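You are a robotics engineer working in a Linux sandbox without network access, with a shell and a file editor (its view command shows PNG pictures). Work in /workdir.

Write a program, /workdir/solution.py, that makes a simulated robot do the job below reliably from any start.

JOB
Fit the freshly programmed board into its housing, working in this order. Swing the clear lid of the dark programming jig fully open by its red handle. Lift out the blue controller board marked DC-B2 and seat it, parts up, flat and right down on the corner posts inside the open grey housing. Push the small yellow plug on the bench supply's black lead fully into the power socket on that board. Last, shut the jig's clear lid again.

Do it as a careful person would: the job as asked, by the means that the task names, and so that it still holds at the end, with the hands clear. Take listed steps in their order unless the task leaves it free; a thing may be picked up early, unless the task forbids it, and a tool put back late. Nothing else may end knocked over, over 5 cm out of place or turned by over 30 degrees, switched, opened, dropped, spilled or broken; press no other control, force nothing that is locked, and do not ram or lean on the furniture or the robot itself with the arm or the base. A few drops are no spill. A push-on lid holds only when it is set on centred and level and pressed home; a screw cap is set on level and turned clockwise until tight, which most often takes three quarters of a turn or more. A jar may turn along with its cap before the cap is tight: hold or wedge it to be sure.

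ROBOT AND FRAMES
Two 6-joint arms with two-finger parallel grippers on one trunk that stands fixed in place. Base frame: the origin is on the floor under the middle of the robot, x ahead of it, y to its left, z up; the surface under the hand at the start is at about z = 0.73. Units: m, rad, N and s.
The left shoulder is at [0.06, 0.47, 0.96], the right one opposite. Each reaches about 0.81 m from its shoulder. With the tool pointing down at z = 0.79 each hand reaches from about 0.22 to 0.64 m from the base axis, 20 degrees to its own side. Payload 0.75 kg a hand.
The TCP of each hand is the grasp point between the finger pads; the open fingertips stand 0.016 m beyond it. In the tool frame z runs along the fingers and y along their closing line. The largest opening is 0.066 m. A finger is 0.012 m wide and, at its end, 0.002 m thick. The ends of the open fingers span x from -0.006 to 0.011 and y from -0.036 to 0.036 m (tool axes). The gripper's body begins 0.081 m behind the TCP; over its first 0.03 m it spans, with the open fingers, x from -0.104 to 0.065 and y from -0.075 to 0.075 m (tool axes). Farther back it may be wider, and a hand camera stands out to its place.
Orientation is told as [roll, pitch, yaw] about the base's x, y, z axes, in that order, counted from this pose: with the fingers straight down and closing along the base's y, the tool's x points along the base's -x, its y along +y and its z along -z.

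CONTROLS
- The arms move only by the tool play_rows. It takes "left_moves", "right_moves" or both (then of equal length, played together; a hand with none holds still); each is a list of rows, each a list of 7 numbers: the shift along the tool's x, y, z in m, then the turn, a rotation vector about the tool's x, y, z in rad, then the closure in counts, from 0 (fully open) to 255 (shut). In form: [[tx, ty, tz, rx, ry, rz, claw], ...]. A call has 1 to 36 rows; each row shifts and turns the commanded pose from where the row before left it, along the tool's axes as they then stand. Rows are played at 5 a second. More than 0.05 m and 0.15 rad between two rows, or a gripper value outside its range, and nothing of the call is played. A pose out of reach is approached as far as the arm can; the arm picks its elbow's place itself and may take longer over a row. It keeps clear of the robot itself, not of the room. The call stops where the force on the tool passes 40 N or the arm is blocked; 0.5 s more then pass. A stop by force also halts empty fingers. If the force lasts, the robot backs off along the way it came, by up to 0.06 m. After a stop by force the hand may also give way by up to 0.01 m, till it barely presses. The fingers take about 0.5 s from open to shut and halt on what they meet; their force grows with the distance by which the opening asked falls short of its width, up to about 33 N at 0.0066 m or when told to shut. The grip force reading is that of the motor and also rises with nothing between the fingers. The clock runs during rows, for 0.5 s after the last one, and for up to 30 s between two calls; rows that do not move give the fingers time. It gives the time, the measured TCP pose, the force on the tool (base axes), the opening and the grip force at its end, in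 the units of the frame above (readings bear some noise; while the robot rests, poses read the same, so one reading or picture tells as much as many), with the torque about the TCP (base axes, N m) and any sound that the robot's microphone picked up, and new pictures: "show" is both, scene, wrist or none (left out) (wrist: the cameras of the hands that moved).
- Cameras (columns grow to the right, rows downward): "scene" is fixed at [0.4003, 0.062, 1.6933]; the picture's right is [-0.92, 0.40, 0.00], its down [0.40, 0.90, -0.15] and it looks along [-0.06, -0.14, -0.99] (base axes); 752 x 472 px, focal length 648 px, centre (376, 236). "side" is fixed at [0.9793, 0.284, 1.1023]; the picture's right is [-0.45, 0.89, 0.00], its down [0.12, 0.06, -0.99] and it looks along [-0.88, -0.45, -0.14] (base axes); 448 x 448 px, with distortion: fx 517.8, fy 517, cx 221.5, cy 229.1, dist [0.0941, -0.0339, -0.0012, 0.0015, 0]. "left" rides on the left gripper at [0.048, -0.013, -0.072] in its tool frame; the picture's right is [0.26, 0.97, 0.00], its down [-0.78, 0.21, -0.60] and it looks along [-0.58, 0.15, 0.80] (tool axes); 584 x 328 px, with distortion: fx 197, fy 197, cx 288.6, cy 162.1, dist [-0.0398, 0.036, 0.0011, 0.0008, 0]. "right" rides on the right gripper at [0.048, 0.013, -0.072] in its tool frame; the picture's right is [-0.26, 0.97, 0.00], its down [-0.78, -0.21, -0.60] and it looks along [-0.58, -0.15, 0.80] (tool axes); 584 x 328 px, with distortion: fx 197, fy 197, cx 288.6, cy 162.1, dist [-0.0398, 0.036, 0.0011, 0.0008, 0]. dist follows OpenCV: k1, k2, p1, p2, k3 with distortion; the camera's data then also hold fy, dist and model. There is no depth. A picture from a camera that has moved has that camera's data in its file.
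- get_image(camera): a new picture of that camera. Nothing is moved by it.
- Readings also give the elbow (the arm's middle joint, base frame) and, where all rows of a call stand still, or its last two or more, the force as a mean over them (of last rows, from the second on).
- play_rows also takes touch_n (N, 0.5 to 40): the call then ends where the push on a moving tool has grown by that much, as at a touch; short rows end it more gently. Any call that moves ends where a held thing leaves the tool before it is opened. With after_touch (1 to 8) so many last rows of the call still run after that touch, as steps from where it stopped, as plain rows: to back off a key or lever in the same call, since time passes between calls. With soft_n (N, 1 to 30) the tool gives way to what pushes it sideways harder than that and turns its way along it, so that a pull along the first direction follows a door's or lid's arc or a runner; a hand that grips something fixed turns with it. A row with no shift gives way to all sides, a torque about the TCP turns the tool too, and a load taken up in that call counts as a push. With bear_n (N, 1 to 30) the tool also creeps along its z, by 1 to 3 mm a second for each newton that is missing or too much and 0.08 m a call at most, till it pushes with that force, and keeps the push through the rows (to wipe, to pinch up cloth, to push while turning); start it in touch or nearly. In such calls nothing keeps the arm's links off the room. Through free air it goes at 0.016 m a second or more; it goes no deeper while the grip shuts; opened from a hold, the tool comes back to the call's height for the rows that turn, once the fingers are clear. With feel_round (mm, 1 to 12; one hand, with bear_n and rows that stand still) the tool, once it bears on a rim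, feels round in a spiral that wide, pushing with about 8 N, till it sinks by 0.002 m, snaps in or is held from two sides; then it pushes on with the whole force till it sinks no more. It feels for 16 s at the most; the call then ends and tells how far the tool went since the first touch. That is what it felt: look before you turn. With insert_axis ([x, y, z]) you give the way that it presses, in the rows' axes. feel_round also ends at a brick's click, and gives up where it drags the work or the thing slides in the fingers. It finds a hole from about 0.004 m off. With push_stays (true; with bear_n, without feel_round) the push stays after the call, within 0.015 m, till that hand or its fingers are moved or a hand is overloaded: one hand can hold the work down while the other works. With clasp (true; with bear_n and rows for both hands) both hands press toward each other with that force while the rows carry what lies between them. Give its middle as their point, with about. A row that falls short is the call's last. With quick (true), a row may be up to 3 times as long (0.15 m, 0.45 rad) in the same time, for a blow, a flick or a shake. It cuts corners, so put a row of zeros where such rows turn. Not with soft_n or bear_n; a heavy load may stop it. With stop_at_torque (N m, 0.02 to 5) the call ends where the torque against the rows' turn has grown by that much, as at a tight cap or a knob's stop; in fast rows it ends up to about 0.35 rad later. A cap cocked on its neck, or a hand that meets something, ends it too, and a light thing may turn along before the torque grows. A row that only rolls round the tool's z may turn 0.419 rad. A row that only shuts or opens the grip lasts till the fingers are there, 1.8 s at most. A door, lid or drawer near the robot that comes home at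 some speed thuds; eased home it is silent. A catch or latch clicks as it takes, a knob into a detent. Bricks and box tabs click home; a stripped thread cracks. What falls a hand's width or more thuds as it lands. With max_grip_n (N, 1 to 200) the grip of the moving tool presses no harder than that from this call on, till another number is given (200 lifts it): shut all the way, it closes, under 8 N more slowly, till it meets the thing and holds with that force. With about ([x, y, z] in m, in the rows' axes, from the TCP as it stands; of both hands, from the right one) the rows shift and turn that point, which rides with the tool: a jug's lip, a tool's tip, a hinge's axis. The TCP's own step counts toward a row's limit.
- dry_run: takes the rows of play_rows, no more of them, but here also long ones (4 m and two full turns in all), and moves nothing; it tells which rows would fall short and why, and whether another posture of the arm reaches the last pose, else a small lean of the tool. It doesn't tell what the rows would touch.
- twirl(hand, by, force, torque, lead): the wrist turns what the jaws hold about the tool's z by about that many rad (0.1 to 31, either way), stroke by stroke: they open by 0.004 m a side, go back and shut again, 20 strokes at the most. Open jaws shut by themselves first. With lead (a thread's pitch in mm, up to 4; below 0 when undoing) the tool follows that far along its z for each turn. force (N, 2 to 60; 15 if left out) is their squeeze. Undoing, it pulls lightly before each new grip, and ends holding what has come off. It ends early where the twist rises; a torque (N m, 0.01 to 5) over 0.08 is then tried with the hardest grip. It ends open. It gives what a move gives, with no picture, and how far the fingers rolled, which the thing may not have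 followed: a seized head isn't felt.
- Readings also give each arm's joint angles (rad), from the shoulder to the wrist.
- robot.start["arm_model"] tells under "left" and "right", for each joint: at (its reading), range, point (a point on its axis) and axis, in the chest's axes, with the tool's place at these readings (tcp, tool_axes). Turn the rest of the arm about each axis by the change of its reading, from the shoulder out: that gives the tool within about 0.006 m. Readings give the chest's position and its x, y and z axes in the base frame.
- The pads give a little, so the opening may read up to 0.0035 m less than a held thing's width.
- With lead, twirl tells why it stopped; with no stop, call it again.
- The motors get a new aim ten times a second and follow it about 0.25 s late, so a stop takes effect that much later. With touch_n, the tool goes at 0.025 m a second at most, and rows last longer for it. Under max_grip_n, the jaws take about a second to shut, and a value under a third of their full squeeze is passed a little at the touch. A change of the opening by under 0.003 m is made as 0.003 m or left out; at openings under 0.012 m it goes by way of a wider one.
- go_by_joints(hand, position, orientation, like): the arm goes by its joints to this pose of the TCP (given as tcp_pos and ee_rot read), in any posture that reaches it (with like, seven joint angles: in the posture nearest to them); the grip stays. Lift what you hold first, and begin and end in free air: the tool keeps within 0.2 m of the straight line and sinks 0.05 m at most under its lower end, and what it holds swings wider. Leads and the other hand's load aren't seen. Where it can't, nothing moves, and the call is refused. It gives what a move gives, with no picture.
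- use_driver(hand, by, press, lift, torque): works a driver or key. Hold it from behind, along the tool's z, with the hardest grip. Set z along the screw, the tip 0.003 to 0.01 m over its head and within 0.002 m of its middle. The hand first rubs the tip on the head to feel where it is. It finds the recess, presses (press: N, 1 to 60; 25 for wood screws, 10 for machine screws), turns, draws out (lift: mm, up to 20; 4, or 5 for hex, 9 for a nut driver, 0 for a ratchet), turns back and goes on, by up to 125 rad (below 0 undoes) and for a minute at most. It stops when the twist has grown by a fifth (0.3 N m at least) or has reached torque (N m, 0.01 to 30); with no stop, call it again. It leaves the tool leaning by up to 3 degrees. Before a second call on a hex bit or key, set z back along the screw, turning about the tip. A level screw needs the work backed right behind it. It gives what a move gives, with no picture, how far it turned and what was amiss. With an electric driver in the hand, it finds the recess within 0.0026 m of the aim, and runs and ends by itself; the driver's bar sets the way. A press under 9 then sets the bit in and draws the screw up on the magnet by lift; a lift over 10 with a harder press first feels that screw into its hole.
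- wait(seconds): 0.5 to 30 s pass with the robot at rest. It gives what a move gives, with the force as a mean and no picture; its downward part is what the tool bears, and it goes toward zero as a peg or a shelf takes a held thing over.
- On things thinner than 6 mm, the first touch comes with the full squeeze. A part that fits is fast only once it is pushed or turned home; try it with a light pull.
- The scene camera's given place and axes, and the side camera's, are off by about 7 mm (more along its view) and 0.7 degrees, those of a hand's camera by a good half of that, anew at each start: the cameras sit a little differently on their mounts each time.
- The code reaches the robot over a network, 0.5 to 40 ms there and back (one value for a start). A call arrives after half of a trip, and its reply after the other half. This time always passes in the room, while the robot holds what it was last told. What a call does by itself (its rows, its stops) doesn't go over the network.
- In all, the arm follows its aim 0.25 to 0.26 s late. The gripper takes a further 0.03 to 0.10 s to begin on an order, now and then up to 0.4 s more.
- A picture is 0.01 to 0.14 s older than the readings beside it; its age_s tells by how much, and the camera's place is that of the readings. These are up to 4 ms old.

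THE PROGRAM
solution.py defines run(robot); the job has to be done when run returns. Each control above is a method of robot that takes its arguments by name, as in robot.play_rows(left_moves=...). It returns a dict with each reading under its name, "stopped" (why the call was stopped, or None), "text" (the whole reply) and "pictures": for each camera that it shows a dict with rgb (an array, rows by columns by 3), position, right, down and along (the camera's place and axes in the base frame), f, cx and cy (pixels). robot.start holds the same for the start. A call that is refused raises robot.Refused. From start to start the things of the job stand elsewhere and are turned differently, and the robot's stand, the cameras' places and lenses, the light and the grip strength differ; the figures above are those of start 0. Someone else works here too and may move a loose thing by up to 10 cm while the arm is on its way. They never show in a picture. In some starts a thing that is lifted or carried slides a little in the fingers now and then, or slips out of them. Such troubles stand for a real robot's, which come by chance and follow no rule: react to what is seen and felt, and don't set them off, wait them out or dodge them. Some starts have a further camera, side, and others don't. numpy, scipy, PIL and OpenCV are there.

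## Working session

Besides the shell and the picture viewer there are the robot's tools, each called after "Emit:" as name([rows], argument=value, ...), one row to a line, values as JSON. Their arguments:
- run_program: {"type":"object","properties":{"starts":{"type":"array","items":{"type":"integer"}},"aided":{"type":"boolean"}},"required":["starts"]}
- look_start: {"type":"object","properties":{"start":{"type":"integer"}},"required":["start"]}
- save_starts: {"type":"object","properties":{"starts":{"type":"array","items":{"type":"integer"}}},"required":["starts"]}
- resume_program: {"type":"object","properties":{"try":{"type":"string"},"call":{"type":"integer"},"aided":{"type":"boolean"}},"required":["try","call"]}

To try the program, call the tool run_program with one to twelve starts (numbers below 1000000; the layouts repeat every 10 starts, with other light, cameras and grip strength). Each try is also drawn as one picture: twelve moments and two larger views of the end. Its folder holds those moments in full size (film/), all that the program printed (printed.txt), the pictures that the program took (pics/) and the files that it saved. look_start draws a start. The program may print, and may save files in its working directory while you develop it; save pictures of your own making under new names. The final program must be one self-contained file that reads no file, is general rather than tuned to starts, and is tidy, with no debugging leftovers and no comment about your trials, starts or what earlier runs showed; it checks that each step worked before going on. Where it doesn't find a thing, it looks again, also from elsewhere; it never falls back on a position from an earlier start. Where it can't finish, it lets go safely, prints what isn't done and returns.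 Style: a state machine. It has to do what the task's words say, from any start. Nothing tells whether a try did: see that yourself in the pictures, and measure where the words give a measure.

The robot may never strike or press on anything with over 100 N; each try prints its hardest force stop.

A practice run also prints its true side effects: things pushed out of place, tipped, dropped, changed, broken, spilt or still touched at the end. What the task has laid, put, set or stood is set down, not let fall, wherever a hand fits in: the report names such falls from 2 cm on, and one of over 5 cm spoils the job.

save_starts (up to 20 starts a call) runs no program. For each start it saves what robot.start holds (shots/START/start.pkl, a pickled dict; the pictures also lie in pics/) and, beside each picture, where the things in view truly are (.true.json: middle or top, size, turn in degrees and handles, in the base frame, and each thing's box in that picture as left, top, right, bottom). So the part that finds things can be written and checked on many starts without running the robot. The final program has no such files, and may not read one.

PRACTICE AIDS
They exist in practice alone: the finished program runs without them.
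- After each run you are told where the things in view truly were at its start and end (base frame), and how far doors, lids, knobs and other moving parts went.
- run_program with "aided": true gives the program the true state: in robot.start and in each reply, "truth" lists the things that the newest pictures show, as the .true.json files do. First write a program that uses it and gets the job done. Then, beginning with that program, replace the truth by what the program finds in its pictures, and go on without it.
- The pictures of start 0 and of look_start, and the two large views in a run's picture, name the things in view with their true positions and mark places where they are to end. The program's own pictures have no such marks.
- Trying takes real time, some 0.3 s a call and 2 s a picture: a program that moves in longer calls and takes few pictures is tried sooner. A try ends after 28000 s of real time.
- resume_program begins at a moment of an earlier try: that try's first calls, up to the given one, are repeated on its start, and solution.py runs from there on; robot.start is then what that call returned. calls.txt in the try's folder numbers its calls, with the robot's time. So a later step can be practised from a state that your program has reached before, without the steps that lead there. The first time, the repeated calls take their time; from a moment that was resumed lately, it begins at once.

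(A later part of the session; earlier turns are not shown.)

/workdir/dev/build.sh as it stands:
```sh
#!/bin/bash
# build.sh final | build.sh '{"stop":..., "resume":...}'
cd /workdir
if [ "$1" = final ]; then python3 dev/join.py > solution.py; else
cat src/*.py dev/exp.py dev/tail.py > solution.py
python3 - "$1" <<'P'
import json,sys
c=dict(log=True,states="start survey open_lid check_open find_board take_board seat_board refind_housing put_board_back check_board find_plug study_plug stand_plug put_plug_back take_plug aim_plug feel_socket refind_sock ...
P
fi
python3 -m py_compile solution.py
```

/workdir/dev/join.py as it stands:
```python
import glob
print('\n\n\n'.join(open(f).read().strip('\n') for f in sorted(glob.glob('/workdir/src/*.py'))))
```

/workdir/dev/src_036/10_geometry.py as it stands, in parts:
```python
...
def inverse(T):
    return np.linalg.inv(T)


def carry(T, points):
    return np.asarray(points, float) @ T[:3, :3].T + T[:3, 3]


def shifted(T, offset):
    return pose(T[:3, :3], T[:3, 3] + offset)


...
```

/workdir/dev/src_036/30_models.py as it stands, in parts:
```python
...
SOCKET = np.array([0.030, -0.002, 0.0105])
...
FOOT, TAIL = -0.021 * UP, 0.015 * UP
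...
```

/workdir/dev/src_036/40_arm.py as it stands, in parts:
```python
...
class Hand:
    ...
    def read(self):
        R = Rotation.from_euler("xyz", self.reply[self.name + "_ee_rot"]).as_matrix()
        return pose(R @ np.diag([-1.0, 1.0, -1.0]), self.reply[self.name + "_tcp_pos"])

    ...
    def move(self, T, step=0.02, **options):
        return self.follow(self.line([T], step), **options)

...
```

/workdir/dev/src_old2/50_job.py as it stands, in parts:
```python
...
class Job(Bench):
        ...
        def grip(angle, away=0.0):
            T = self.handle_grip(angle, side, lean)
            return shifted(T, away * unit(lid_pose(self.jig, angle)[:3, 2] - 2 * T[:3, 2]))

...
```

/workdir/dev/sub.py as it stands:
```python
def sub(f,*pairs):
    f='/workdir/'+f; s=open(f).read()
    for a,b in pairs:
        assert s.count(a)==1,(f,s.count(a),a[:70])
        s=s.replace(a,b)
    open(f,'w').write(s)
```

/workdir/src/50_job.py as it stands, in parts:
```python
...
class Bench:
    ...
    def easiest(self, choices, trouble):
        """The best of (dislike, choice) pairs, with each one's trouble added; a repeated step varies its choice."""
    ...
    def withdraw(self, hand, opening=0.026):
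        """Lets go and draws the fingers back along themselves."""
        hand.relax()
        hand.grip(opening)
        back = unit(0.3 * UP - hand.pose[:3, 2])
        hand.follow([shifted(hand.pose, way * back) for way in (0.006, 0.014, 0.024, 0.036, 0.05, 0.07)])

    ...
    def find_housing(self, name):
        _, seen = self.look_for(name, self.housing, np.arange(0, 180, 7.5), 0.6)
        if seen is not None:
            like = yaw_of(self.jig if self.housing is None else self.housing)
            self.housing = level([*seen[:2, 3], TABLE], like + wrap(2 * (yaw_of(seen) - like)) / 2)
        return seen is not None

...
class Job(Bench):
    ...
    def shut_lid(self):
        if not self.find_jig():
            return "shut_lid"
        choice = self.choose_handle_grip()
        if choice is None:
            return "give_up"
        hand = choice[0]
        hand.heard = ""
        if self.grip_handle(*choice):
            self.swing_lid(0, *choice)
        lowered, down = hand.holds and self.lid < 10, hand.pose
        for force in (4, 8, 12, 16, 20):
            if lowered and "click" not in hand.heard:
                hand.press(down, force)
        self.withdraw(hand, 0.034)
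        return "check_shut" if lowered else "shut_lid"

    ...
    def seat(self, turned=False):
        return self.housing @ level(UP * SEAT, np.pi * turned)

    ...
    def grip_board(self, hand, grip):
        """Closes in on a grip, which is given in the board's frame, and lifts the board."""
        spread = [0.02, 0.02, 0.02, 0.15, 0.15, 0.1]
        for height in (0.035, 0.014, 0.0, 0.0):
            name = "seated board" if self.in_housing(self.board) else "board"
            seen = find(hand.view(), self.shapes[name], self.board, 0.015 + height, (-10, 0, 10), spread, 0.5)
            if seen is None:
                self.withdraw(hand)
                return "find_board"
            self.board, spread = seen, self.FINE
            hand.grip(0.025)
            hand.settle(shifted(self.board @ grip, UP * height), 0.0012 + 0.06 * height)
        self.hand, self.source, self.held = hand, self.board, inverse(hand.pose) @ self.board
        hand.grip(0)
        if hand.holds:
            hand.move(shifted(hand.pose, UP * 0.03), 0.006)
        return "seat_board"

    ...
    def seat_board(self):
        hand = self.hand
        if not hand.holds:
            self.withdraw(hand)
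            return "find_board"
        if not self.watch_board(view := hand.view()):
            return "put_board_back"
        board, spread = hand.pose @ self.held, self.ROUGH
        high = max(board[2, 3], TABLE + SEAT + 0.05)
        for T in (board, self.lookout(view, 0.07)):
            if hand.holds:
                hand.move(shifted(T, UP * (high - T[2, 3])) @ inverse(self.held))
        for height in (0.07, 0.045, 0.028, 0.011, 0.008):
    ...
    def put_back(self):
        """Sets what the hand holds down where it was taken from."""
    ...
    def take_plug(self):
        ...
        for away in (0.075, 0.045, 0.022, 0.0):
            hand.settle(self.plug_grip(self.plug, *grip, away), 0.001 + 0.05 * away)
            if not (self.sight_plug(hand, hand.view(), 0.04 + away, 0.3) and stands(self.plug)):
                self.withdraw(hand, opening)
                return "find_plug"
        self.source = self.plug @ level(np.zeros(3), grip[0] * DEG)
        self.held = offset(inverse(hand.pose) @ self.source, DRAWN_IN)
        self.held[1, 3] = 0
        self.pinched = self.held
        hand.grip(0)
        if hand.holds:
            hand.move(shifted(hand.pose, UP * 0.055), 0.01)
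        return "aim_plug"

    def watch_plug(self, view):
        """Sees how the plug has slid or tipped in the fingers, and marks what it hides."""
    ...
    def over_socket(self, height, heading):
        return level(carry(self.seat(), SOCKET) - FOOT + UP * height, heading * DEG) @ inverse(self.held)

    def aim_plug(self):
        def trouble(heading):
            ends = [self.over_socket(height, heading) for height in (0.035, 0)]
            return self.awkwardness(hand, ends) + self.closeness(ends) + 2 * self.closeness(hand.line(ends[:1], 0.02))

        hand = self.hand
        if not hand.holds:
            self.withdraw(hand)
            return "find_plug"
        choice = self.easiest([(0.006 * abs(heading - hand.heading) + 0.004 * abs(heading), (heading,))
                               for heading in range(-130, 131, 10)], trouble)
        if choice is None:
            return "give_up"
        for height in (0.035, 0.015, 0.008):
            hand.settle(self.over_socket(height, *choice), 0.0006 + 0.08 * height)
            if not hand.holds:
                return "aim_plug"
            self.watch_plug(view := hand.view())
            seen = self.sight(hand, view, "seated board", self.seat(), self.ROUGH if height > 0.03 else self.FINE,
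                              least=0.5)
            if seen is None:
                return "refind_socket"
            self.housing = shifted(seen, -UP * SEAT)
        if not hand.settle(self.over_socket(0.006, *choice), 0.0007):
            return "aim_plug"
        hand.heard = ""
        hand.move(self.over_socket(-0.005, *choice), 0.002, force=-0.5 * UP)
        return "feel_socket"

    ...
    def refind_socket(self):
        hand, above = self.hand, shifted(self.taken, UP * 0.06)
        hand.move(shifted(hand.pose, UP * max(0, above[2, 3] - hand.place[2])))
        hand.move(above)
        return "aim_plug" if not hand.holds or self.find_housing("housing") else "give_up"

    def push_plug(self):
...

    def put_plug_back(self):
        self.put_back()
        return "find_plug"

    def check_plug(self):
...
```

```bash
cd /workdir && cat src/40_arm.py; dev/d.sh 038_start318 '== aim_plug' '== finish' | head -100
```

```text
# ---------------------------------------------------------------- the arms

class Chain:
    """The kinematics of one arm."""

    def __init__(self, start, name):
        model = start["arm_model"][name]
        chest = pose(square(np.array(start["chest axes"]).T), start["chest position"])
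        self.used = [0, 1, 3, 4, 5, 6]
        self.zero = np.array(model["at"])[self.used]
        self.limits = np.array(model["range"])[self.used]
        self.points = carry(chest, np.array(model["point"])[self.used])
        self.axes = unit(np.array(model["axis"])[self.used]) @ chest[:3, :3].T
        self.tip = chest @ pose(square(np.array(model["tool_axes"]).T), model["tcp"])
        self.shoulder = self.points[1]

    def forward(self, q):
        """The tool's pose and its Jacobian."""
        T, points, axes = np.eye(4), [], []
        for point, axis, R in zip(self.points, self.axes, turn(self.axes * (q - self.zero)[:, None])):
            points.append(carry(T, point))
            axes.append(T[:3, :3] @ axis)
            T = T @ pose(R, point - R @ point)
        T = T @ self.tip
        return T, np.vstack([np.cross(axes, T[:3, 3] - np.array(points)).T, np.array(axes).T])

    def solve(self, T, q):
        """Joint angles near q for a pose, and by how much they miss it."""
        scale = np.array([1, 1, 1, 0.2, 0.2, 0.2])
        for _ in range(60):
            now, J = self.forward(q)
            miss = scale * np.r_[T[:3, 3] - now[:3, 3], turn_vector(T[:3, :3] @ now[:3, :3].T)]
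            if np.linalg.norm(miss) < 3e-5:
                break
            J = J * scale[:, None]
            step = np.linalg.solve(J.T @ J + 2e-5 * np.eye(6), J.T @ miss)
            q = q + step * min(1, 0.3 / max(abs(step).max(), 1e-9))
            q[:3] = np.clip(q[:3], *self.limits[:3].T)
        return q, np.linalg.norm(miss)

    def posture(self, T):
        """The same for the one posture in which the wrist is bent as in the arm's model."""
        q, miss = self.solve(T, self.zero)
        if wrap(q[4]) < 0:
            q = np.r_[q[:3], q[3] + np.pi, -q[4], q[5] + np.pi]
        return wrap(q), miss

    def strain(self, poses, reach=0.56):
        """0 for poses that the arm holds at ease; it grows near the ends of its reach and ranges."""
        worst = 0.0
        for T in poses:
            q, miss = self.posture(T)
            stretch = np.linalg.norm(T[:3, 3] - 0.2 * T[:3, 2] - self.shoulder)
            room = np.minimum(q - self.limits[:, 0], self.limits[:, 1] - q).min()
            worst = max(worst, 1000 * miss + max(0, (stretch - reach) / 0.02) ** 2
                        + max(0, (0.25 - room) / 0.1) ** 2 + max(0, (0.5 - q[4]) / 0.15) ** 2)
        return worst


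class Hand:
    """One arm with its gripper and camera.

    Poses are true ones: what the camera has shown of the readings' error is allowed for. The
    joints are soft and stick, so each is led by its friction band and by the load it is to bear.
    """

    # Small rolls make the robot solve for its joints anew, which it skips for a pose that is nearly met.
    NUDGES = (0.03, -0.03, 0.03, -0.03, 0.014, -0.014, 0.014, 0)
    STIFFNESS = np.array([50.0, 130.0, 230.0, 10.4, 37.0, 10.4])
    WIDEST = 0.066

    def __init__(self, robot, name):
        self.robot, self.name, self.reply, self.other = robot, name, robot.start, None
        self.chain = Chain(robot.start, name)
        self.command, self.claw = self.read, 0
        self.friction = np.array([[0, -9, 2, 0, -3, 0], [2, 20, 4.5, 0.5, 1, 0.5]], float).T * 1e-3
        self.doubt = np.array([np.diag([0.005, 0.0005 + 0.1 * band]) ** 2 for band in self.friction[:, 1]])
        self.twist, self.shift, self.heard = np.eye(3), np.zeros(3), ""
        self.mount, self.mount_match = None, 0.0

    @property
    def read(self):
        R = Rotation.from_euler("xyz", self.reply[self.name + "_ee_rot"]).as_matrix()
        return pose(R @ np.diag([-1.0, 1.0, -1.0]), self.reply[self.name + "_tcp_pos"])

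    @property
    def pose(self):
        return pose(self.twist @ self.read[:3, :3], self.read[:3, 3] + self.shift)

    @property
    def place(self):
        return self.pose[:3, 3]

    @property
    def heading(self):
        return np.arctan2(-self.pose[0, 1], self.pose[1, 1]) / DEG

    @property
    def joints(self):
        return self.chain.solve(self.read, np.array(self.reply[self.name + "_joint angles"])[self.chain.used])[0]

    @property
    def opening(self):
        return self.reply[self.name + "_width"]

    @property
    def holds(self):
        return self.claw == 255 and self.opening > 0.004

    def as_read(self, T):
        return pose(self.twist.T @ T[:3, :3], T[:3, 3] - self.shift)

    def near(self, T, within):
        miss = inverse(self.pose) @ T
        return np.linalg.norm(miss[:3, 3]) < within and np.linalg.norm(turn_vector(miss[:3, :3])) < 12 * within

    def call(self, control, **arguments):
        """After a stop, the commanded poses of both hands are the measured ones."""
        reply = control(**arguments)
        self.heard += str(reply.get("heard", ""))
        for hand in (self, self.other):
            hand.reply = reply
            if reply["stopped"]:
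                hand.command = hand.read

    def play(self, commands):
        """Sends these commanded poses as rows. Returns False if the call was stopped."""
        path = [self.command]
        for T in commands:
            path += between(path[-1], T, 0.048, 0.145)
        for first in range(1, len(path), 36):
            steps = [inverse(A) @ B for A, B in zip(path[first - 1:], path[first:first + 36])]
            rows = [[*map(float, D[:3, 3]), *map(float, turn_vector(D[:3, :3])), self.claw] for D in steps]
            self.call(self.robot.play_rows, **{self.name + "_moves": rows})
            if self.reply["stopped"]:
                return False
            if "out of reach" in self.reply["text"]:
                self.command_where_it_stands()
                return False
            self.command = path[first + len(rows) - 1]
        return True

    def command_where_it_stands(self):
        """Makes the commanded pose a known one again after a row has fallen short."""
        self.command = self.read
        with suppress(self.robot.Refused):
            self.call(self.robot.go_by_joints, hand=self.name, position=self.reply[self.name + "_tcp_pos"],
                      orientation=self.reply[self.name + "_ee_rot"], like=self.reply[self.name + "_joint angles"])

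    def follow(self, poses, force=None, fine=False):
        """Goes through the poses: in free air, or against something with a force."""
        q = first = self.joints
        rest, way = q.copy(), np.zeros(6)
        aim = self.chain.solve(self.command, q)[0]
        sag, band = self.friction.T
        aims = []
        for T in poses:
            q = self.chain.solve(self.as_read(T), q)[0]
            load = 0 if force is None else self.chain.forward(q)[1][:3].T @ force / self.STIFFNESS
            moves = (abs(q - rest) > 0.0004) | (force is not None)
            way = np.where(moves, np.clip((q - rest + load) / 0.0004, -1, 1), way)
            if not aims:
                aims.append(np.where(moves, rest + sag + load + 0.8 * way * band, aim))
            aim = np.where(moves, q + sag + load + way * band, aim)
            rest = np.where(moves, q, rest)
            aims.append(aim)
        aims += [aim + [0, 0, 0, 0, 0, roll] for roll in (self.NUDGES if fine else [0])]
        done = self.play([self.chain.forward(c)[0] for c in aims + [aim]])
        if done and force is None:
            self.learn(aim - self.joints, way, abs(self.joints - first).max(), 0.0012 if fine else 0.005)
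        return done

    def learn(self, lags, ways, travel, noise):
        """A Kalman step on each joint's sag and friction band, from how far it stayed behind its aim."""
        for friction, doubt, lag, way in zip(self.friction, self.doubt, lags, ways):
            doubt[0, 0] += (0.0005 + 0.01 * travel) ** 2
            if way:
                h = np.array([1, way])
                gain = doubt @ h / (h @ doubt @ h + (noise + 0.005 * travel) ** 2)
                friction += gain * np.clip(lag - h @ friction, -0.015, 0.015)
                doubt -= np.outer(gain, h @ doubt)
        self.friction = np.clip(self.friction, [-0.04, 0], [0.04, 0.03])

    def line(self, places, step):
        """Poses from here through these places to a last pose.

        The tool turns as if the joints turned evenly, so the wrist never has to straighten.
        """
        corners = np.array([self.place, *places[:-1], places[-1][:3, 3]])
        first, last = self.joints, self.chain.posture(self.as_read(places[-1]))[0]
        along = np.r_[0, np.cumsum(np.linalg.norm(np.diff(corners, axis=0), axis=1) + 1e-9)]
        count = int(max(along[-1] / step, abs(last - first).max() / 0.12)) + 1
        return [pose(self.twist @ self.chain.forward(first + share * (last - first))[0][:3, :3],
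                     [np.interp(share * along[-1], along, axis) for axis in corners.T])
                for share in np.arange(1, count + 1) / count]

    def move(self, T, step=0.02, **options):
        return self.follow(self.line([T], step), **options)

    def settle(self, T, within, tries=4):
        """Moves until the hand is that near to the pose. Returns False if it stays well off."""
        for _ in range(tries):
            if not self.near(T, within):
                self.move(T, 0.015, fine=True)
        return self.near(T, within + 0.004)

    def press(self, T, force):
        return self.follow([T] * 2, -force * UP)

    def relax(self):
        """Takes the load off the joints where the hand stands."""
        self.play([self.chain.forward(self.joints + self.friction[:, 0])[0]] * 2)

    def grip(self, opening):
        claw = int(round(255 * (1 - opening / self.WIDEST)))
        if claw != self.claw:
            self.claw = claw
            self.play([self.command] * 5)

    def calibrate(self, picture):
        """Finds the camera's place on the hand from where it sees the fingertips."""
        view = View(picture)
        given = inverse(self.read) @ view.pose
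        view.pose = np.eye(4)
        for reach in (20, 30, 12):
            M, match = track([view], finger_shape(self.opening), inverse(given), [0.005] * 3 + [0.004] * 3,
                             (reach, 14, 10, 6, 4, 3, 2))
            if self.mount is None or match > self.mount_match:
                self.mount, self.mount_match = inverse(M), match

    def view(self):
        picture = self.robot.get_image(camera=self.name)["pictures"][self.name]
        if self.mount_match < 0.8 and self.opening > 0.06:
            self.calibrate(picture)
        view = View(picture)
        view.pose = self.pose @ self.mount
        for hull in finger_hulls(self.opening):
            view.cover(carry(self.pose, hull))
        return view

    def agree(self, view, seen, known):
        """Corrects the hand's pose, and with it the view's, by a thing whose pose is known.

        What is too much for an error of the hand is the thing's own move: returns its pose.
        """
        R = square(known[:3, :3] @ seen[:3, :3].T)
        if abs(yaw_of(R @ self.twist)) > 8 * DEG:
            R = turn(-UP * yaw_of(R)) @ R
        place = self.place + R @ (seen[:3, 3] - self.place)
        error = known[:3, 3] - place
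        if np.linalg.norm((self.shift + error)[:2]) > 0.03:
            error[:2] = 0
        self.twist, self.shift = R @ self.twist, self.shift + error
        view.pose = self.pose @ self.mount
        return pose(R @ seen[:3, :3], place + error)


== aim_plug 105 lid 95
 choice [-40] 0.75 0.2s
106 r at [397.7 -99.9 813.3] miss [-1.2 0.6 0.5] 0.4 w12.5 
 T | brd 373,-120,747 y-136 t0 | hou 374,-120,746 y-135 t0 | jig 491,32,788 y-135 t0 | lid 95.0 | plg 397,-99,804 y-87 t1
 agree r [372.7 -118.2 743 ] y45.0 t0.0 twist [0.9 -0.6 1.4] shift [-2.4 -0.5 0.7]
 plugerr [-1 -1.8 1.7] foot [0.1 0.1 34.1] tilt 4/1 held [-0.5 -0.1 -0.1]
108 r at [396.5 -101.3 791.8] miss [0.5 1.6 2.1] 0.3 w12.5 
109 r at [397.7 -99.2 795.7] miss [-0.7 -0.5 -1.8] 0.1 w12.5 
110 r at [396.6 -99.8 793.4] miss [0.4 0.1 0.5] 0.3 w12.5 
 T | plg 397,-100,785 y-87 t4
 agree r [372.7 -118.2 743 ] y45.0 t0.0 twist [0.6 -0.5 1.2] shift [-1.8 0.5 0.1]
 plugerr [-1.3 -0.3 0.4] foot [0.5 1.3 13.9] tilt 1/4 held [-0.9 0 -0.1]
112 r at [397.6 -100.2 786.8] miss [-0.4 0.2 0.1] 0.3 w12.2 
 T | plg 398,-101,779 y-88 t3
 agree r [372.7 -118.2 743 ] y45.0 t0.0 twist [0.8 -0.9 1.4] shift [-2 0.4 1 ]
 plugerr [-1.7 -1.1 1.3] foot [0.2 0.1 8.8] tilt 1/3 held [-1.1 0 -0.1]
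114 r at [398.1 -99.1 785.6] miss [-0.8 -0.9 -0.7] 0.3 w12.2 
115 r at [397 -99 785.8] miss [0.3 -1 -0.9] 0.1 w12.2 
116 r at [395.9 -101.9 783.7] miss [1.4 1.9 1.2] 0.4 w12.2 
117 r at [398 -99.4 785.4] miss [-0.7 -0.6 -0.5] 0.1 w12.2 
118 r at [397.8 -99.3 780.6] miss [-0.5 -0.7 -6.7] 0.2 F[0 0 -0.5] read [-6.6 -9.5 11.2] w12.2 s0.508
== feel_socket 118 lid 95
== push_plug 118 lid 95
119 r at [398 -99.1 780.4] miss [-0.2 -0.2 -0.8] 0.5 F[0.3 0.3 -4 ] read [2.7 2.1 12.1] w12.2 s0.509
120 r at [397.8 -98.8 780.3] miss [0 -0.5 -0.7] 0.7 F[0.3 0.3 -6 ] read [-0.7 -3.9 15.6] w12.2 s0.508
121 r at [397.4 -98.4 779.7] miss [0.4 -0.9 -0.1] 1.4 F[0.4 0.2 -8 ] read [-4 -7.3 17.8] w12.2 s0.509
122 r at [397.4 -98.3 779.3] miss [0.4 -1 0.3] 2.0 F[0.8 -0.1 -10 ] read [2.1 2.8 21.1] w12.2 s0.509
123 r at [397.8 -98.8 779.2] miss [0 -0.5 0.4] 2.3 F[1.1 -0.4 -12 ] read [-2.6 -2.4 21.8] w12.2 s0.509
124 r at [398.1 -99.2 778.3] miss [-0.3 -0.1 1.3] 2.9 F[1.2 -0.5 -14 ] read [-9.7 -11.7 26.2] w12.2 s0.509
125 r at [398 -99.4 777.5] miss [-0.2 0.1 2.1] 3.2 F[1.2 -0.4 -16 ] read [-4.9 -7.8 29.8] w12.2 s0.509
 ! 127 play_rows None [('heard', 'snap')]
127 r at [397.4 -100.4 793.7] miss [0.3 0.9 4.2] 0.4 w12.2 
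== aim_plug 127 lid 95
 choice [-40] 0.02 0.0s
128 r at [396.5 -100 813.3] miss [0.6 0.3 1.1] 0.2 w12.2 
 T | brd 376,-123,783 y-133 t2 | hou 374,-121,746 y-136 t0 | plg 397,-101,806 y-80 t2
 plugerr [2.6 -1.5 35.6] foot [-0.9 -1.3 34.1] tilt 1/2 held [1.6 -0.4 0.2]
== refind_socket 129 lid 95
130 r at [395.8 -99.5 814 ] miss [0.7 -0.5 1.7] 0.1 w12.2 
131 r at [419.2 -245.6 818.2] miss [-0.1 -2.2 -2.5] 0.3 w12.2 
 T | brd 392,-261,787 y-150 t3 | plg 419,-246,811 y-98 t3
== aim_plug 132 lid 95
 choice [-40] 0.64 0.1s
133 r at [394 -98.9 814.1] miss [0.4 0.1 0.1] 0.2 w12.2 
 T | brd 373,-122,784 y-132 t3 | plg 394,-100,808 y-80 t3
 plugerr [0.8 -0.9 35.4] foot [-0.4 0.2 34.9] tilt 0/3 held [1.6 -0.4 0.2]
== refind_socket 134 lid 95
135 r at [393.2 -99.3 815.8] miss [0.8 0.4 -0.1] 0.1 w12.2 
136 r at [419.3 -244.5 819.5] miss [-0.2 -3.4 -3.8] 0.3 w12.2 
 T | brd 392,-260,788 y-150 t3 | plg 419,-245,812 y-98 t3
== aim_plug 137 lid 95
 choice [-40] 0.67 0.0s
138 r at [396.5 -100.9 812.2] miss [-1.8 2 2 ] 0.2 w12.2 
 T | brd 375,-124,781 y-132 t3 | plg 397,-102,805 y-80 t3
 plugerr [3 -1.4 33.5] foot [-0.1 -2.7 33 ] tilt 0/3 held [1.6 -0.4 0.2]
== refind_socket 139 lid 95
140 r at [395.1 -101 812.6] miss [1.4 0.1 3.1] 0.4 w12.2 
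141 r at [417.8 -246.5 816.8] miss [1.3 -1.3 -1.1] 0.5 w12.2 
 T | brd 391,-262,785 y-150 t3 | plg 418,-247,809 y-98 t3
== aim_plug 142 lid 95
 choice [-40] 0.58 0.0s
143 r at [394.4 -98.6 814.5] miss [0.4 -0.4 -0.3] 0.1 w12.2 
 T | brd 374,-121,784 y-132 t3 | plg 395,-99,808 y-80 t3
 plugerr [0.4 -0.7 35.8] foot [-0.1 0.6 35.3] tilt 0/3 held [1.6 -0.4 0.2]
== refind_socket 144 lid 95
145 r at [394.2 -98.5 814.9] miss [0.2 -0.1 0.8] 0.1 w12.2 
146 r at [419.9 -245.7 816.8] miss [-0.8 -2.2 -1.1] 0.5 w12.2 
 T | brd 393,-261,785 y-150 t3 | plg 420,-246,809 y-98 t3
== aim_plug 147 lid 95
 choice [-30] 1.06 0.1s
148 r at [394.4 -100.2 814.1] miss [0.3 1.3 0.1] 0.4 w12.2 
 T | brd 378,-127,783 y-122 t3 | plg 395,-102,807 y-70 t3
 plugerr [1.5 -2 35.3] foot [-1.3 -1 34.9] tilt 1/3 held [1.5 -0.4 0.2]
== refind_socket 149 lid 95
150 r at [394.6 -99.5 814.9] miss [-0.2 -0.7 0.8] 0.3 w12.2 
151 r at [418.5 -245.5 818.1] miss [0.7 -2.5 -2.4] 0.1 w12.2 
 T | brd 392,-260,786 y-150 t3 | plg 418,-246,810 y-98 t3
== aim_plug 152 lid 95
 choice [-40] 0.54 0.0s
153 r at [396.1 -99.5 813.8] miss [-1.2 0.4 0.4] 0.3 w12.2 
 T | brd 375,-122,783 y-132 t2 | plg 397,-101,807 y-80 t2
 plugerr [0.7 0.1 35.1] foot [0.5 -1.1 34.6] tilt 0/2 held [1.6 -0.4 0.2]
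== refind_socket 154 lid 95
155 r at [395.9 -99.7 814.2] miss [0.2 0.2 1.5] 0.2 w12.2 
156 r at [419.3 -247.8 817.3] miss [-0.2 -0.1 -1.6] 0.2 w12.2 
 T | brd 393,-263,786 y-150 t3 | plg 419,-248,810 y-98 t3
== aim_plug 157 lid 95
 choice [-30] 0.89 0.1s
158 r at [394.2 -99.8 813.6] miss [0.2 1.1 0.6] 0.1 w12.2 
 T | brd 378,-126,783 y-122 t2 | plg 395,-101,807 y-70 t2
 plugerr [1.2 -1.4 34.8] foot [-1 -0.6 34.3] tilt 0/2 held [1.4 -0.5 0.1]
== refind_socket 159 lid 95
160 r at [394 -99.8 813.9] miss [0.2 0 1.8] 0.4 w12.2 
161 r at [420.5 -247.5 817 ] miss [-1.2 -0.6 -1.3] 0.4 w12.2 
 T | brd 394,-263,786 y-149 t3 | plg 421,-248,810 y-97 t3
== aim_plug 162 lid 95
 choice [-30] 1.08 0.0s
163 r at [393.6 -97.7 814.1] miss [1 -1 0.1] 0.3 w12.2 
 T | brd 377,-125,784 y-122 t2 | plg 394,-99,807 y-70 t2
 plugerr [-0.4 -1.4 36.4] foot [-0.2 1.3 34.9] tilt 0/2 held [1.4 -0.5 0.2]
```

```bash
cd /workdir && python3 - <<'EOF'
exec(open('dev/sub.py').read())
sub('src/50_job.py',
('''        self.pinched = self.held
        hand.grip(0)
''','''        self.pinched, hand.heard = self.held, ""
        hand.grip(0)
'''),
('''            self.withdraw(hand)
            return "find_plug"
        choice = self.easiest([(0.006''','''            self.withdraw(hand)
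            return "find_plug"
        if "snap" in hand.heard:
            return "reseat_by_plug"
        choice = self.easiest([(0.006'''),
('''            if not hand.holds:
                return "aim_plug"
            self.watch_plug(''','''            if not hand.holds or "snap" in hand.heard:
                return "aim_plug"
            self.watch_plug('''),
('''        hand.heard = ""
        hand.move(self.over_socket(-0.005''','''        hand.move(self.over_socket(-0.005'''),
('''        return "aim_plug" if not hand.holds or self.find_housing("housing") else "give_up"
''','''        if hand.holds and not (self.visits["refind_socket"] % 3 and self.find_housing("housing")):
            return "put_plug_back"
        return "aim_plug"
'''),
('''    def put_plug_back(self):
        self.put_back()
        return "find_plug"
''','''    def reseat_by_plug(self):
        """The plug has snapped in only as the hand drew back, so the board now hangs on it."""
        hand = self.hand
        home = shifted(hand.pose, carry(self.seat(), SOCKET) - carry(hand.pose @ self.held, FOOT))
        self.plugged = inverse(self.seat()) @ home
        self.source, self.held = self.seat(), inverse(self.plugged)
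        return "seat_board"

    def put_plug_back(self):
        self.put_back()
        return "check_board"
'''))
EOF
cat dev/tail.py | head -150; dev/build.sh '{"resume":"/workdir/runs/038_start318/st_127_aim_plug.pkl"}'
```

```text
# ================= dev harness
import pickle, os, time, traceback, json
np.set_printoptions(precision=1,suppress=True,linewidth=200)
exec(open('/workdir/dev/draw.py').read())
def tilt_of(T): return np.arccos(np.clip(T[2, 2], -1, 1))
_F=open('dbg.txt','w'); _S=dict(n=0,truth={},pics=0,t0=time.time())
def dbg(*a): print(*a,file=_F,flush=True)
class _Rob:
    def __init__(s,r): s.r=r; s.start=r.start; s.Refused=r.Refused; s.log=[]; s.up(r.start)
    def up(s,r):
        for t in r.get('truth') or []:
            if 'centre' in t: _S['truth'][t['name']]=t
    def __getattr__(s,k):
        def f(**kw):
            r=getattr(s.r,k)(**kw); _S['n']+=1; s.up(r); s.log.append((_S['n'],k,kw,r))
            ex=[(x,r[x]) for x in r if not x.startswith(('left','right','chest','stopped','text','clock','truth','pictures','stops so','taken'))]
            if r.get('stopped') or ex: dbg('  !',_S['n'],k,r.get('stopped'),ex)
            if k=='get_image' and r.get('truth'): dbg('   T',_tr(r['truth']))
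            return r
        return f
def _tr(T):
    o=[]
    for t in T:
        n={'programming jig lid':'lid','controller board':'brd','controller housing':'hou','supply lead plug':'plg','programming jig':'jig'}.get(t['name'])
        if n=='lid': o.append(f"lid {t['now']}")
        elif n and 'centre' in t: o.append(f"{n} {','.join(str(int(round(1e3*c))) for c in t['centre'])} y{t['yaw']:.0f} t{t['tilt']}")
    return ' | '.join(sorted(o))
def _jig(T): return f"{T[:3,3]*1e3} y{yaw_of(T)/DEG:.1f} t{tilt_of(T)/DEG:.1f}"
_follow=Hand.follow
def _f(s,poses,force=None,**k):
    free=force is None; r=_follow(s,poses,force,**k); d=poses[-1][:3,3]-s.place; a=np.linalg.norm(turn_vector(poses[-1][:3,:3]@s.pose[:3,:3].T))
    dbg(_S['n'],s.name[0],'at',s.place*1e3,'miss',d*1e3,f'{a/DEG:.1f}','' if free else f'F{np.array(force,float)} read {np.array(s.reply[s.name+"_wrist_force"])}',f'w{s.opening*1e3:.1f}','' if free else f's{np.linalg.norm(s.read[:3,3]-.2*s.read[:3,2]-s.chain.shoulder):.3f}'); return r
Hand.follow=_f
_grip=Hand.grip
def _g(s,*a,**k): r=_grip(s,*a,**k); dbg(_S['n'],s.name[0],'grip',a,f'w{s.opening*1e3:.1f}',s.reply[s.name+'_grip_force']); return r
Hand.grip=_g
_agree=Hand.agree
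def _a(s,*a,**k): r=_agree(s,*a,**k); dbg('   agree',s.name[0],_jig(r),'twist',turn_vector(s.twist)/DEG,'shift',s.shift*1e3); return r
Hand.agree=_a
_VI=View.__init__; _views=[]
def _vi(s,p): _VI(s,p); s.n=_S['n']; s.fits={}; _views.append(s)
View.__init__=_vi
_track=track
def track(views,shape,*a,**k):
    T,m=_track(views,shape,*a,**k)
    for v in views:
        if m>=v.fits.get(id(shape),(0,0,-1))[2] or len(views)>1: v.fits[id(shape)]=(shape,inverse(v.pose)@T,m,v.free.copy()>0)
    return T,m
def _flush():
    os.makedirs('ov',exist_ok=True)
    for v in _views:
        try: save(f'ov/{v.n:03d}.jpg',overlay(v,[(f[0],f[1],f[3]) for f in v.fits.values()],1.5,text=f'{v.n} '+' '.join(f'{f[2]:.2f}' for f in v.fits.values())))
        except Exception as e: dbg('ov',e)
    dbg('scores',*[f'{v.n}:'+'/'.join(f'{f[2]:.2f}' for f in v.fits.values()) for v in _views if v.fits]); _views.clear()
def run(robot):
    rob=_Rob(robot); cfg=json.load(open('/workdir/dev/cfg.json')); state=cfg.get('state') or 'start'
    if cfg.get('resume'):
        job,state,_S['n']=pickle.load(open(cfg['resume'],'rb')); old=job; rob.start=dict(old['start'],**robot.start); job=Job(rob)
        for h,d in zip(job.hands,old['hands']): h.__dict__.update(d)
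        job.__dict__.update({k:(job.hands[v[1]] if isinstance(v,tuple) and v[:1]==('hand',) else v) for k,v in old['job'].items()}); state=cfg.get('state') or state
    else: job=Job(rob)
    _e=job.easiest
    def _ez(c,t):
        t0=time.time(); r=_e(c,t); dbg('   choice',r and [getattr(x,'name',x) for x in r],r and f'{t(*r):.2f}',f'{time.time()-t0:.1f}s'); return r
    job.easiest=_ez
    def wrap_(name):
        f=getattr(job,name)
        def g():
            keep={k:(('hand',job.hands.index(v)) if isinstance(v,Hand) else v) for k,v in job.__dict__.items() if k not in('robot','hands','shapes','overview') and not callable(v) and not isinstance(v,View)}
            pickle.dump((dict(start={k:v for k,v in rob.start.items() if k!='pictures'},job=keep,hands=[{k:v for k,v in h.__dict__.items() if k not in('robot','chain','other')} for h in job.hands]),name,_S['n']),open(f'st_{_S["n"]}_{name}.pkl','wb'))
            dbg('==',name,_S['n'],f'lid {job.lid:.0f}'); _S.setdefault('seq',[]).append(f"{name}@{_S['n']}")
            if name==cfg.get('stop'): raise KeyboardInterrupt
            return f()
        setattr(job,name,g)
    for name in cfg['states']:
        if hasattr(job,name): wrap_(name)
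    try: job.run(state)
    except KeyboardInterrupt: pass
    except Exception: dbg(traceback.format_exc()); print(traceback.format_exc()[-500:])
    try:
        rob.get_image(camera='scene'); T=_S['truth']; b,p,h=(T[k] for k in('controller board','supply lead plug','controller housing'))
        B=level(np.array(b['centre']),(b['yaw']+180)*DEG); H=level(np.array(h['centre']),h['yaw']*DEG)
        dbg('END board',carry(inverse(H),b['centre'])*1e3,'t',b['tilt'],'plug',(carry(inverse(B),p['centre'])-[.03,-.002,0])*1e3,'t',p['tilt'],'done',job.done,f"{time.time()-_S['t0']:.0f}s")
    except Exception as e: dbg('END ?',e)
    dbg('SEQ',*_S.get('seq',[])); _flush()
    if cfg.get('log'): pickle.dump(dict(start=robot.start,log=rob.log),open('log.pkl','wb'))
```

```bash
cd /workdir && cat dev/build.sh; cat dev/cfg.json; cat dev/s.sh
```

```text
#!/bin/bash
# build.sh final | build.sh '{"stop":..., "resume":...}'
cd /workdir
if [ "$1" = final ]; then python3 dev/join.py > solution.py; else
cat src/*.py dev/exp.py dev/tail.py > solution.py
python3 - "$1" <<'P'
import json,sys
c=dict(log=True,states="start survey open_lid check_open find_board take_board seat_board refind_housing put_board_back check_board find_plug study_plug stand_plug put_plug_back take_plug aim_plug feel_socket refind_socket push_plug check_plug shut_lid check_shut finish give_up exp exp2".split()); c.update(json.loads(sys.argv[1] or '{}')); json.dump(c,open('dev/cfg.json','w'))
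P
fi
python3 -m py_compile solution.py
{"log": true, "states": ["start", "survey", "open_lid", "check_open", "find_board", "take_board", "seat_board", "refind_housing", "put_board_back", "check_board", "find_plug", "study_plug", "stand_plug", "put_plug_back", "take_plug", "aim_plug", "feel_socket", "refind_socket", "push_plug", "check_plug", "shut_lid", "check_shut", "finish", "give_up", "exp", "exp2"], "resume": "/workdir/runs/038_start318/st_127_aim_plug.pkl"}#!/bin/bash
# s.sh prefix : summary of all runs with that number
for d in /workdir/runs/$1_*; do echo "## $(basename $d)"; grep '^SEQ' $d/dbg.txt | sed 's/SEQ start@0 survey@0 //; s/_lid/L/g; s/_board/B/g; s/_plug/P/g; s/check/ck/g'; grep '^END\|Error' $d/dbg.txt | sed 's/  */ /g'; grep '^  !' $d/dbg.txt | sed "s/  ! //; s/play_rows //; s/None \[('heard', //; s/)\]//; s/stopped in row [0-9]* //; s/; the commanded.*//; s/the force on the tool passed its limit at //; s/(the readings.*//" | tr '\n' ';' | cut -c1-400; echo; done
```

Emit:
resume_program(try="038_start318", call=127, aided=true)

```text
start 318: the program ran to its end; ended at 345 s after 51 calls; force stops 0; side effects: none; picture: runs/039_start318/film.png
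truly, at the start (base frame, m): programming jig lid middle [0.487, 0.036, 0.843], turned to -0.0 degrees (shut 0.0, open 95.0); controller board middle [0.484, 0.039, 0.823], turned -135.0 degrees; controller housing top [0.375, -0.12, 0.741], turned -135.0 degrees; supply lead plug middle [0.417, -0.246, 0.748], turned -105.0 degrees; programming jig power button middle [0.367, 0.038, 0.758], slid to -0.0 (shut 0.0, open 0.002); controller housing middle [0.375, -0.12, 0.746], turned -135.0 degrees; firmware dial middle [0.396, 0.078, 0.76], turned to 0.0 degrees (shut 0.0, open 90.0); memory chip middle [0.365, -0.314, 0.734], turned -138.0 degrees; jig test key middle [0.45, 0.121, 0.75], slid to -0.0 (shut 0.0, open 0.002); memory chip middle [0.333, -0.346, 0.734], turned -135.0 degrees; programming jig middle [0.491, 0.032, 0.788], turned -135.0 degrees; jig program key middle [0.477, 0.148, 0.75], slid to -0.0 (shut 0.0, open 0.002); programming jig plug middle [0.558, -0.163, 0.751], turned -135.0 degrees; memory chip middle [0.301, -0.378, 0.734], turned -132.0 degrees; housing cover middle [0.12, -0.262, 0.734], turned -135.0 degrees; programming jig cord middle [0.536, -0.094, 0.745]
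truly, at the end (base frame, m): programming jig lid middle [0.487, 0.037, 0.843], turned to -0.0 degrees (shut 0.0, open 95.0); controller board middle [0.372, -0.122, 0.747], turned -135.0 degrees; controller housing top [0.373, -0.121, 0.741], turned -136.0 degrees; supply lead plug middle [0.395, -0.102, 0.772], turned -82.0 degrees; memory chip middle [0.301, -0.378, 0.734], turned -132.0 degrees; memory chip middle [0.333, -0.346, 0.734], turned -135.0 degrees; memory chip middle [0.365, -0.314, 0.734], turned -138.0 degrees; terminal screwdriver middle [0.409, -0.381, 0.738], turned -140.0 degrees; lithium cell middle [0.218, -0.464, 0.739], turned -133.0 degrees; lithium cell middle [0.183, -0.428, 0.739], turned -131.0 degrees; chip erase key middle [0.448, -0.479, 0.762], slid to -0.0 (shut 0.0, open 0.002); lithium cell middle [0.25, -0.496, 0.739], turned -135.0 degrees; chip write key middle [0.473, -0.453, 0.762], slid to -0.0 (shut 0.0, open 0.002); charger start key middle [0.358, -0.569, 0.76], slid to -0.0 (shut 0.0, open 0.002); chip socket lever middle [0.51, -0.547, 0.814], turned to 85.0 degrees (shut 0.0, open 85.0); housing cover middle [0.12, -0.262, 0.734], turned -135.0 degrees
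truly, parts that move: programming jig lid turns from 0 (shut) to 95 (open) degrees: -0 at the start, -0 to 95 on the way, -0 at the end; programming jig power button slides from 0 (shut) to 2 (open) mm: -0 at the start, -0 to -0 on the way, -0 at the end; firmware dial turns from 0 (shut) to 90 (open) degrees: 0 at the start, 0 to 0 on the way, 0 at the end; jig test key slides from 0 (shut) to 2 (open) mm: -0 at the start, -0 to -0 on the way, -0 at the end; jig program key slides from 0 (shut) to 2 (open) mm: -0 at the start, -0 to -0 on the way, -0 at the end; chip erase key slides from 0 (shut) to 2 (open) mm: -0 at the start, -0 to -0 on the way, -0 at the end; chip write key slides from 0 (shut) to 2 (open) mm: -0 at the start, -0 to -0 on the way, -0 at the end; charger start key slides from 0 (shut) to 2 (open) mm: -0 at the start, -0 to -0 on the way, -0 at the end
```

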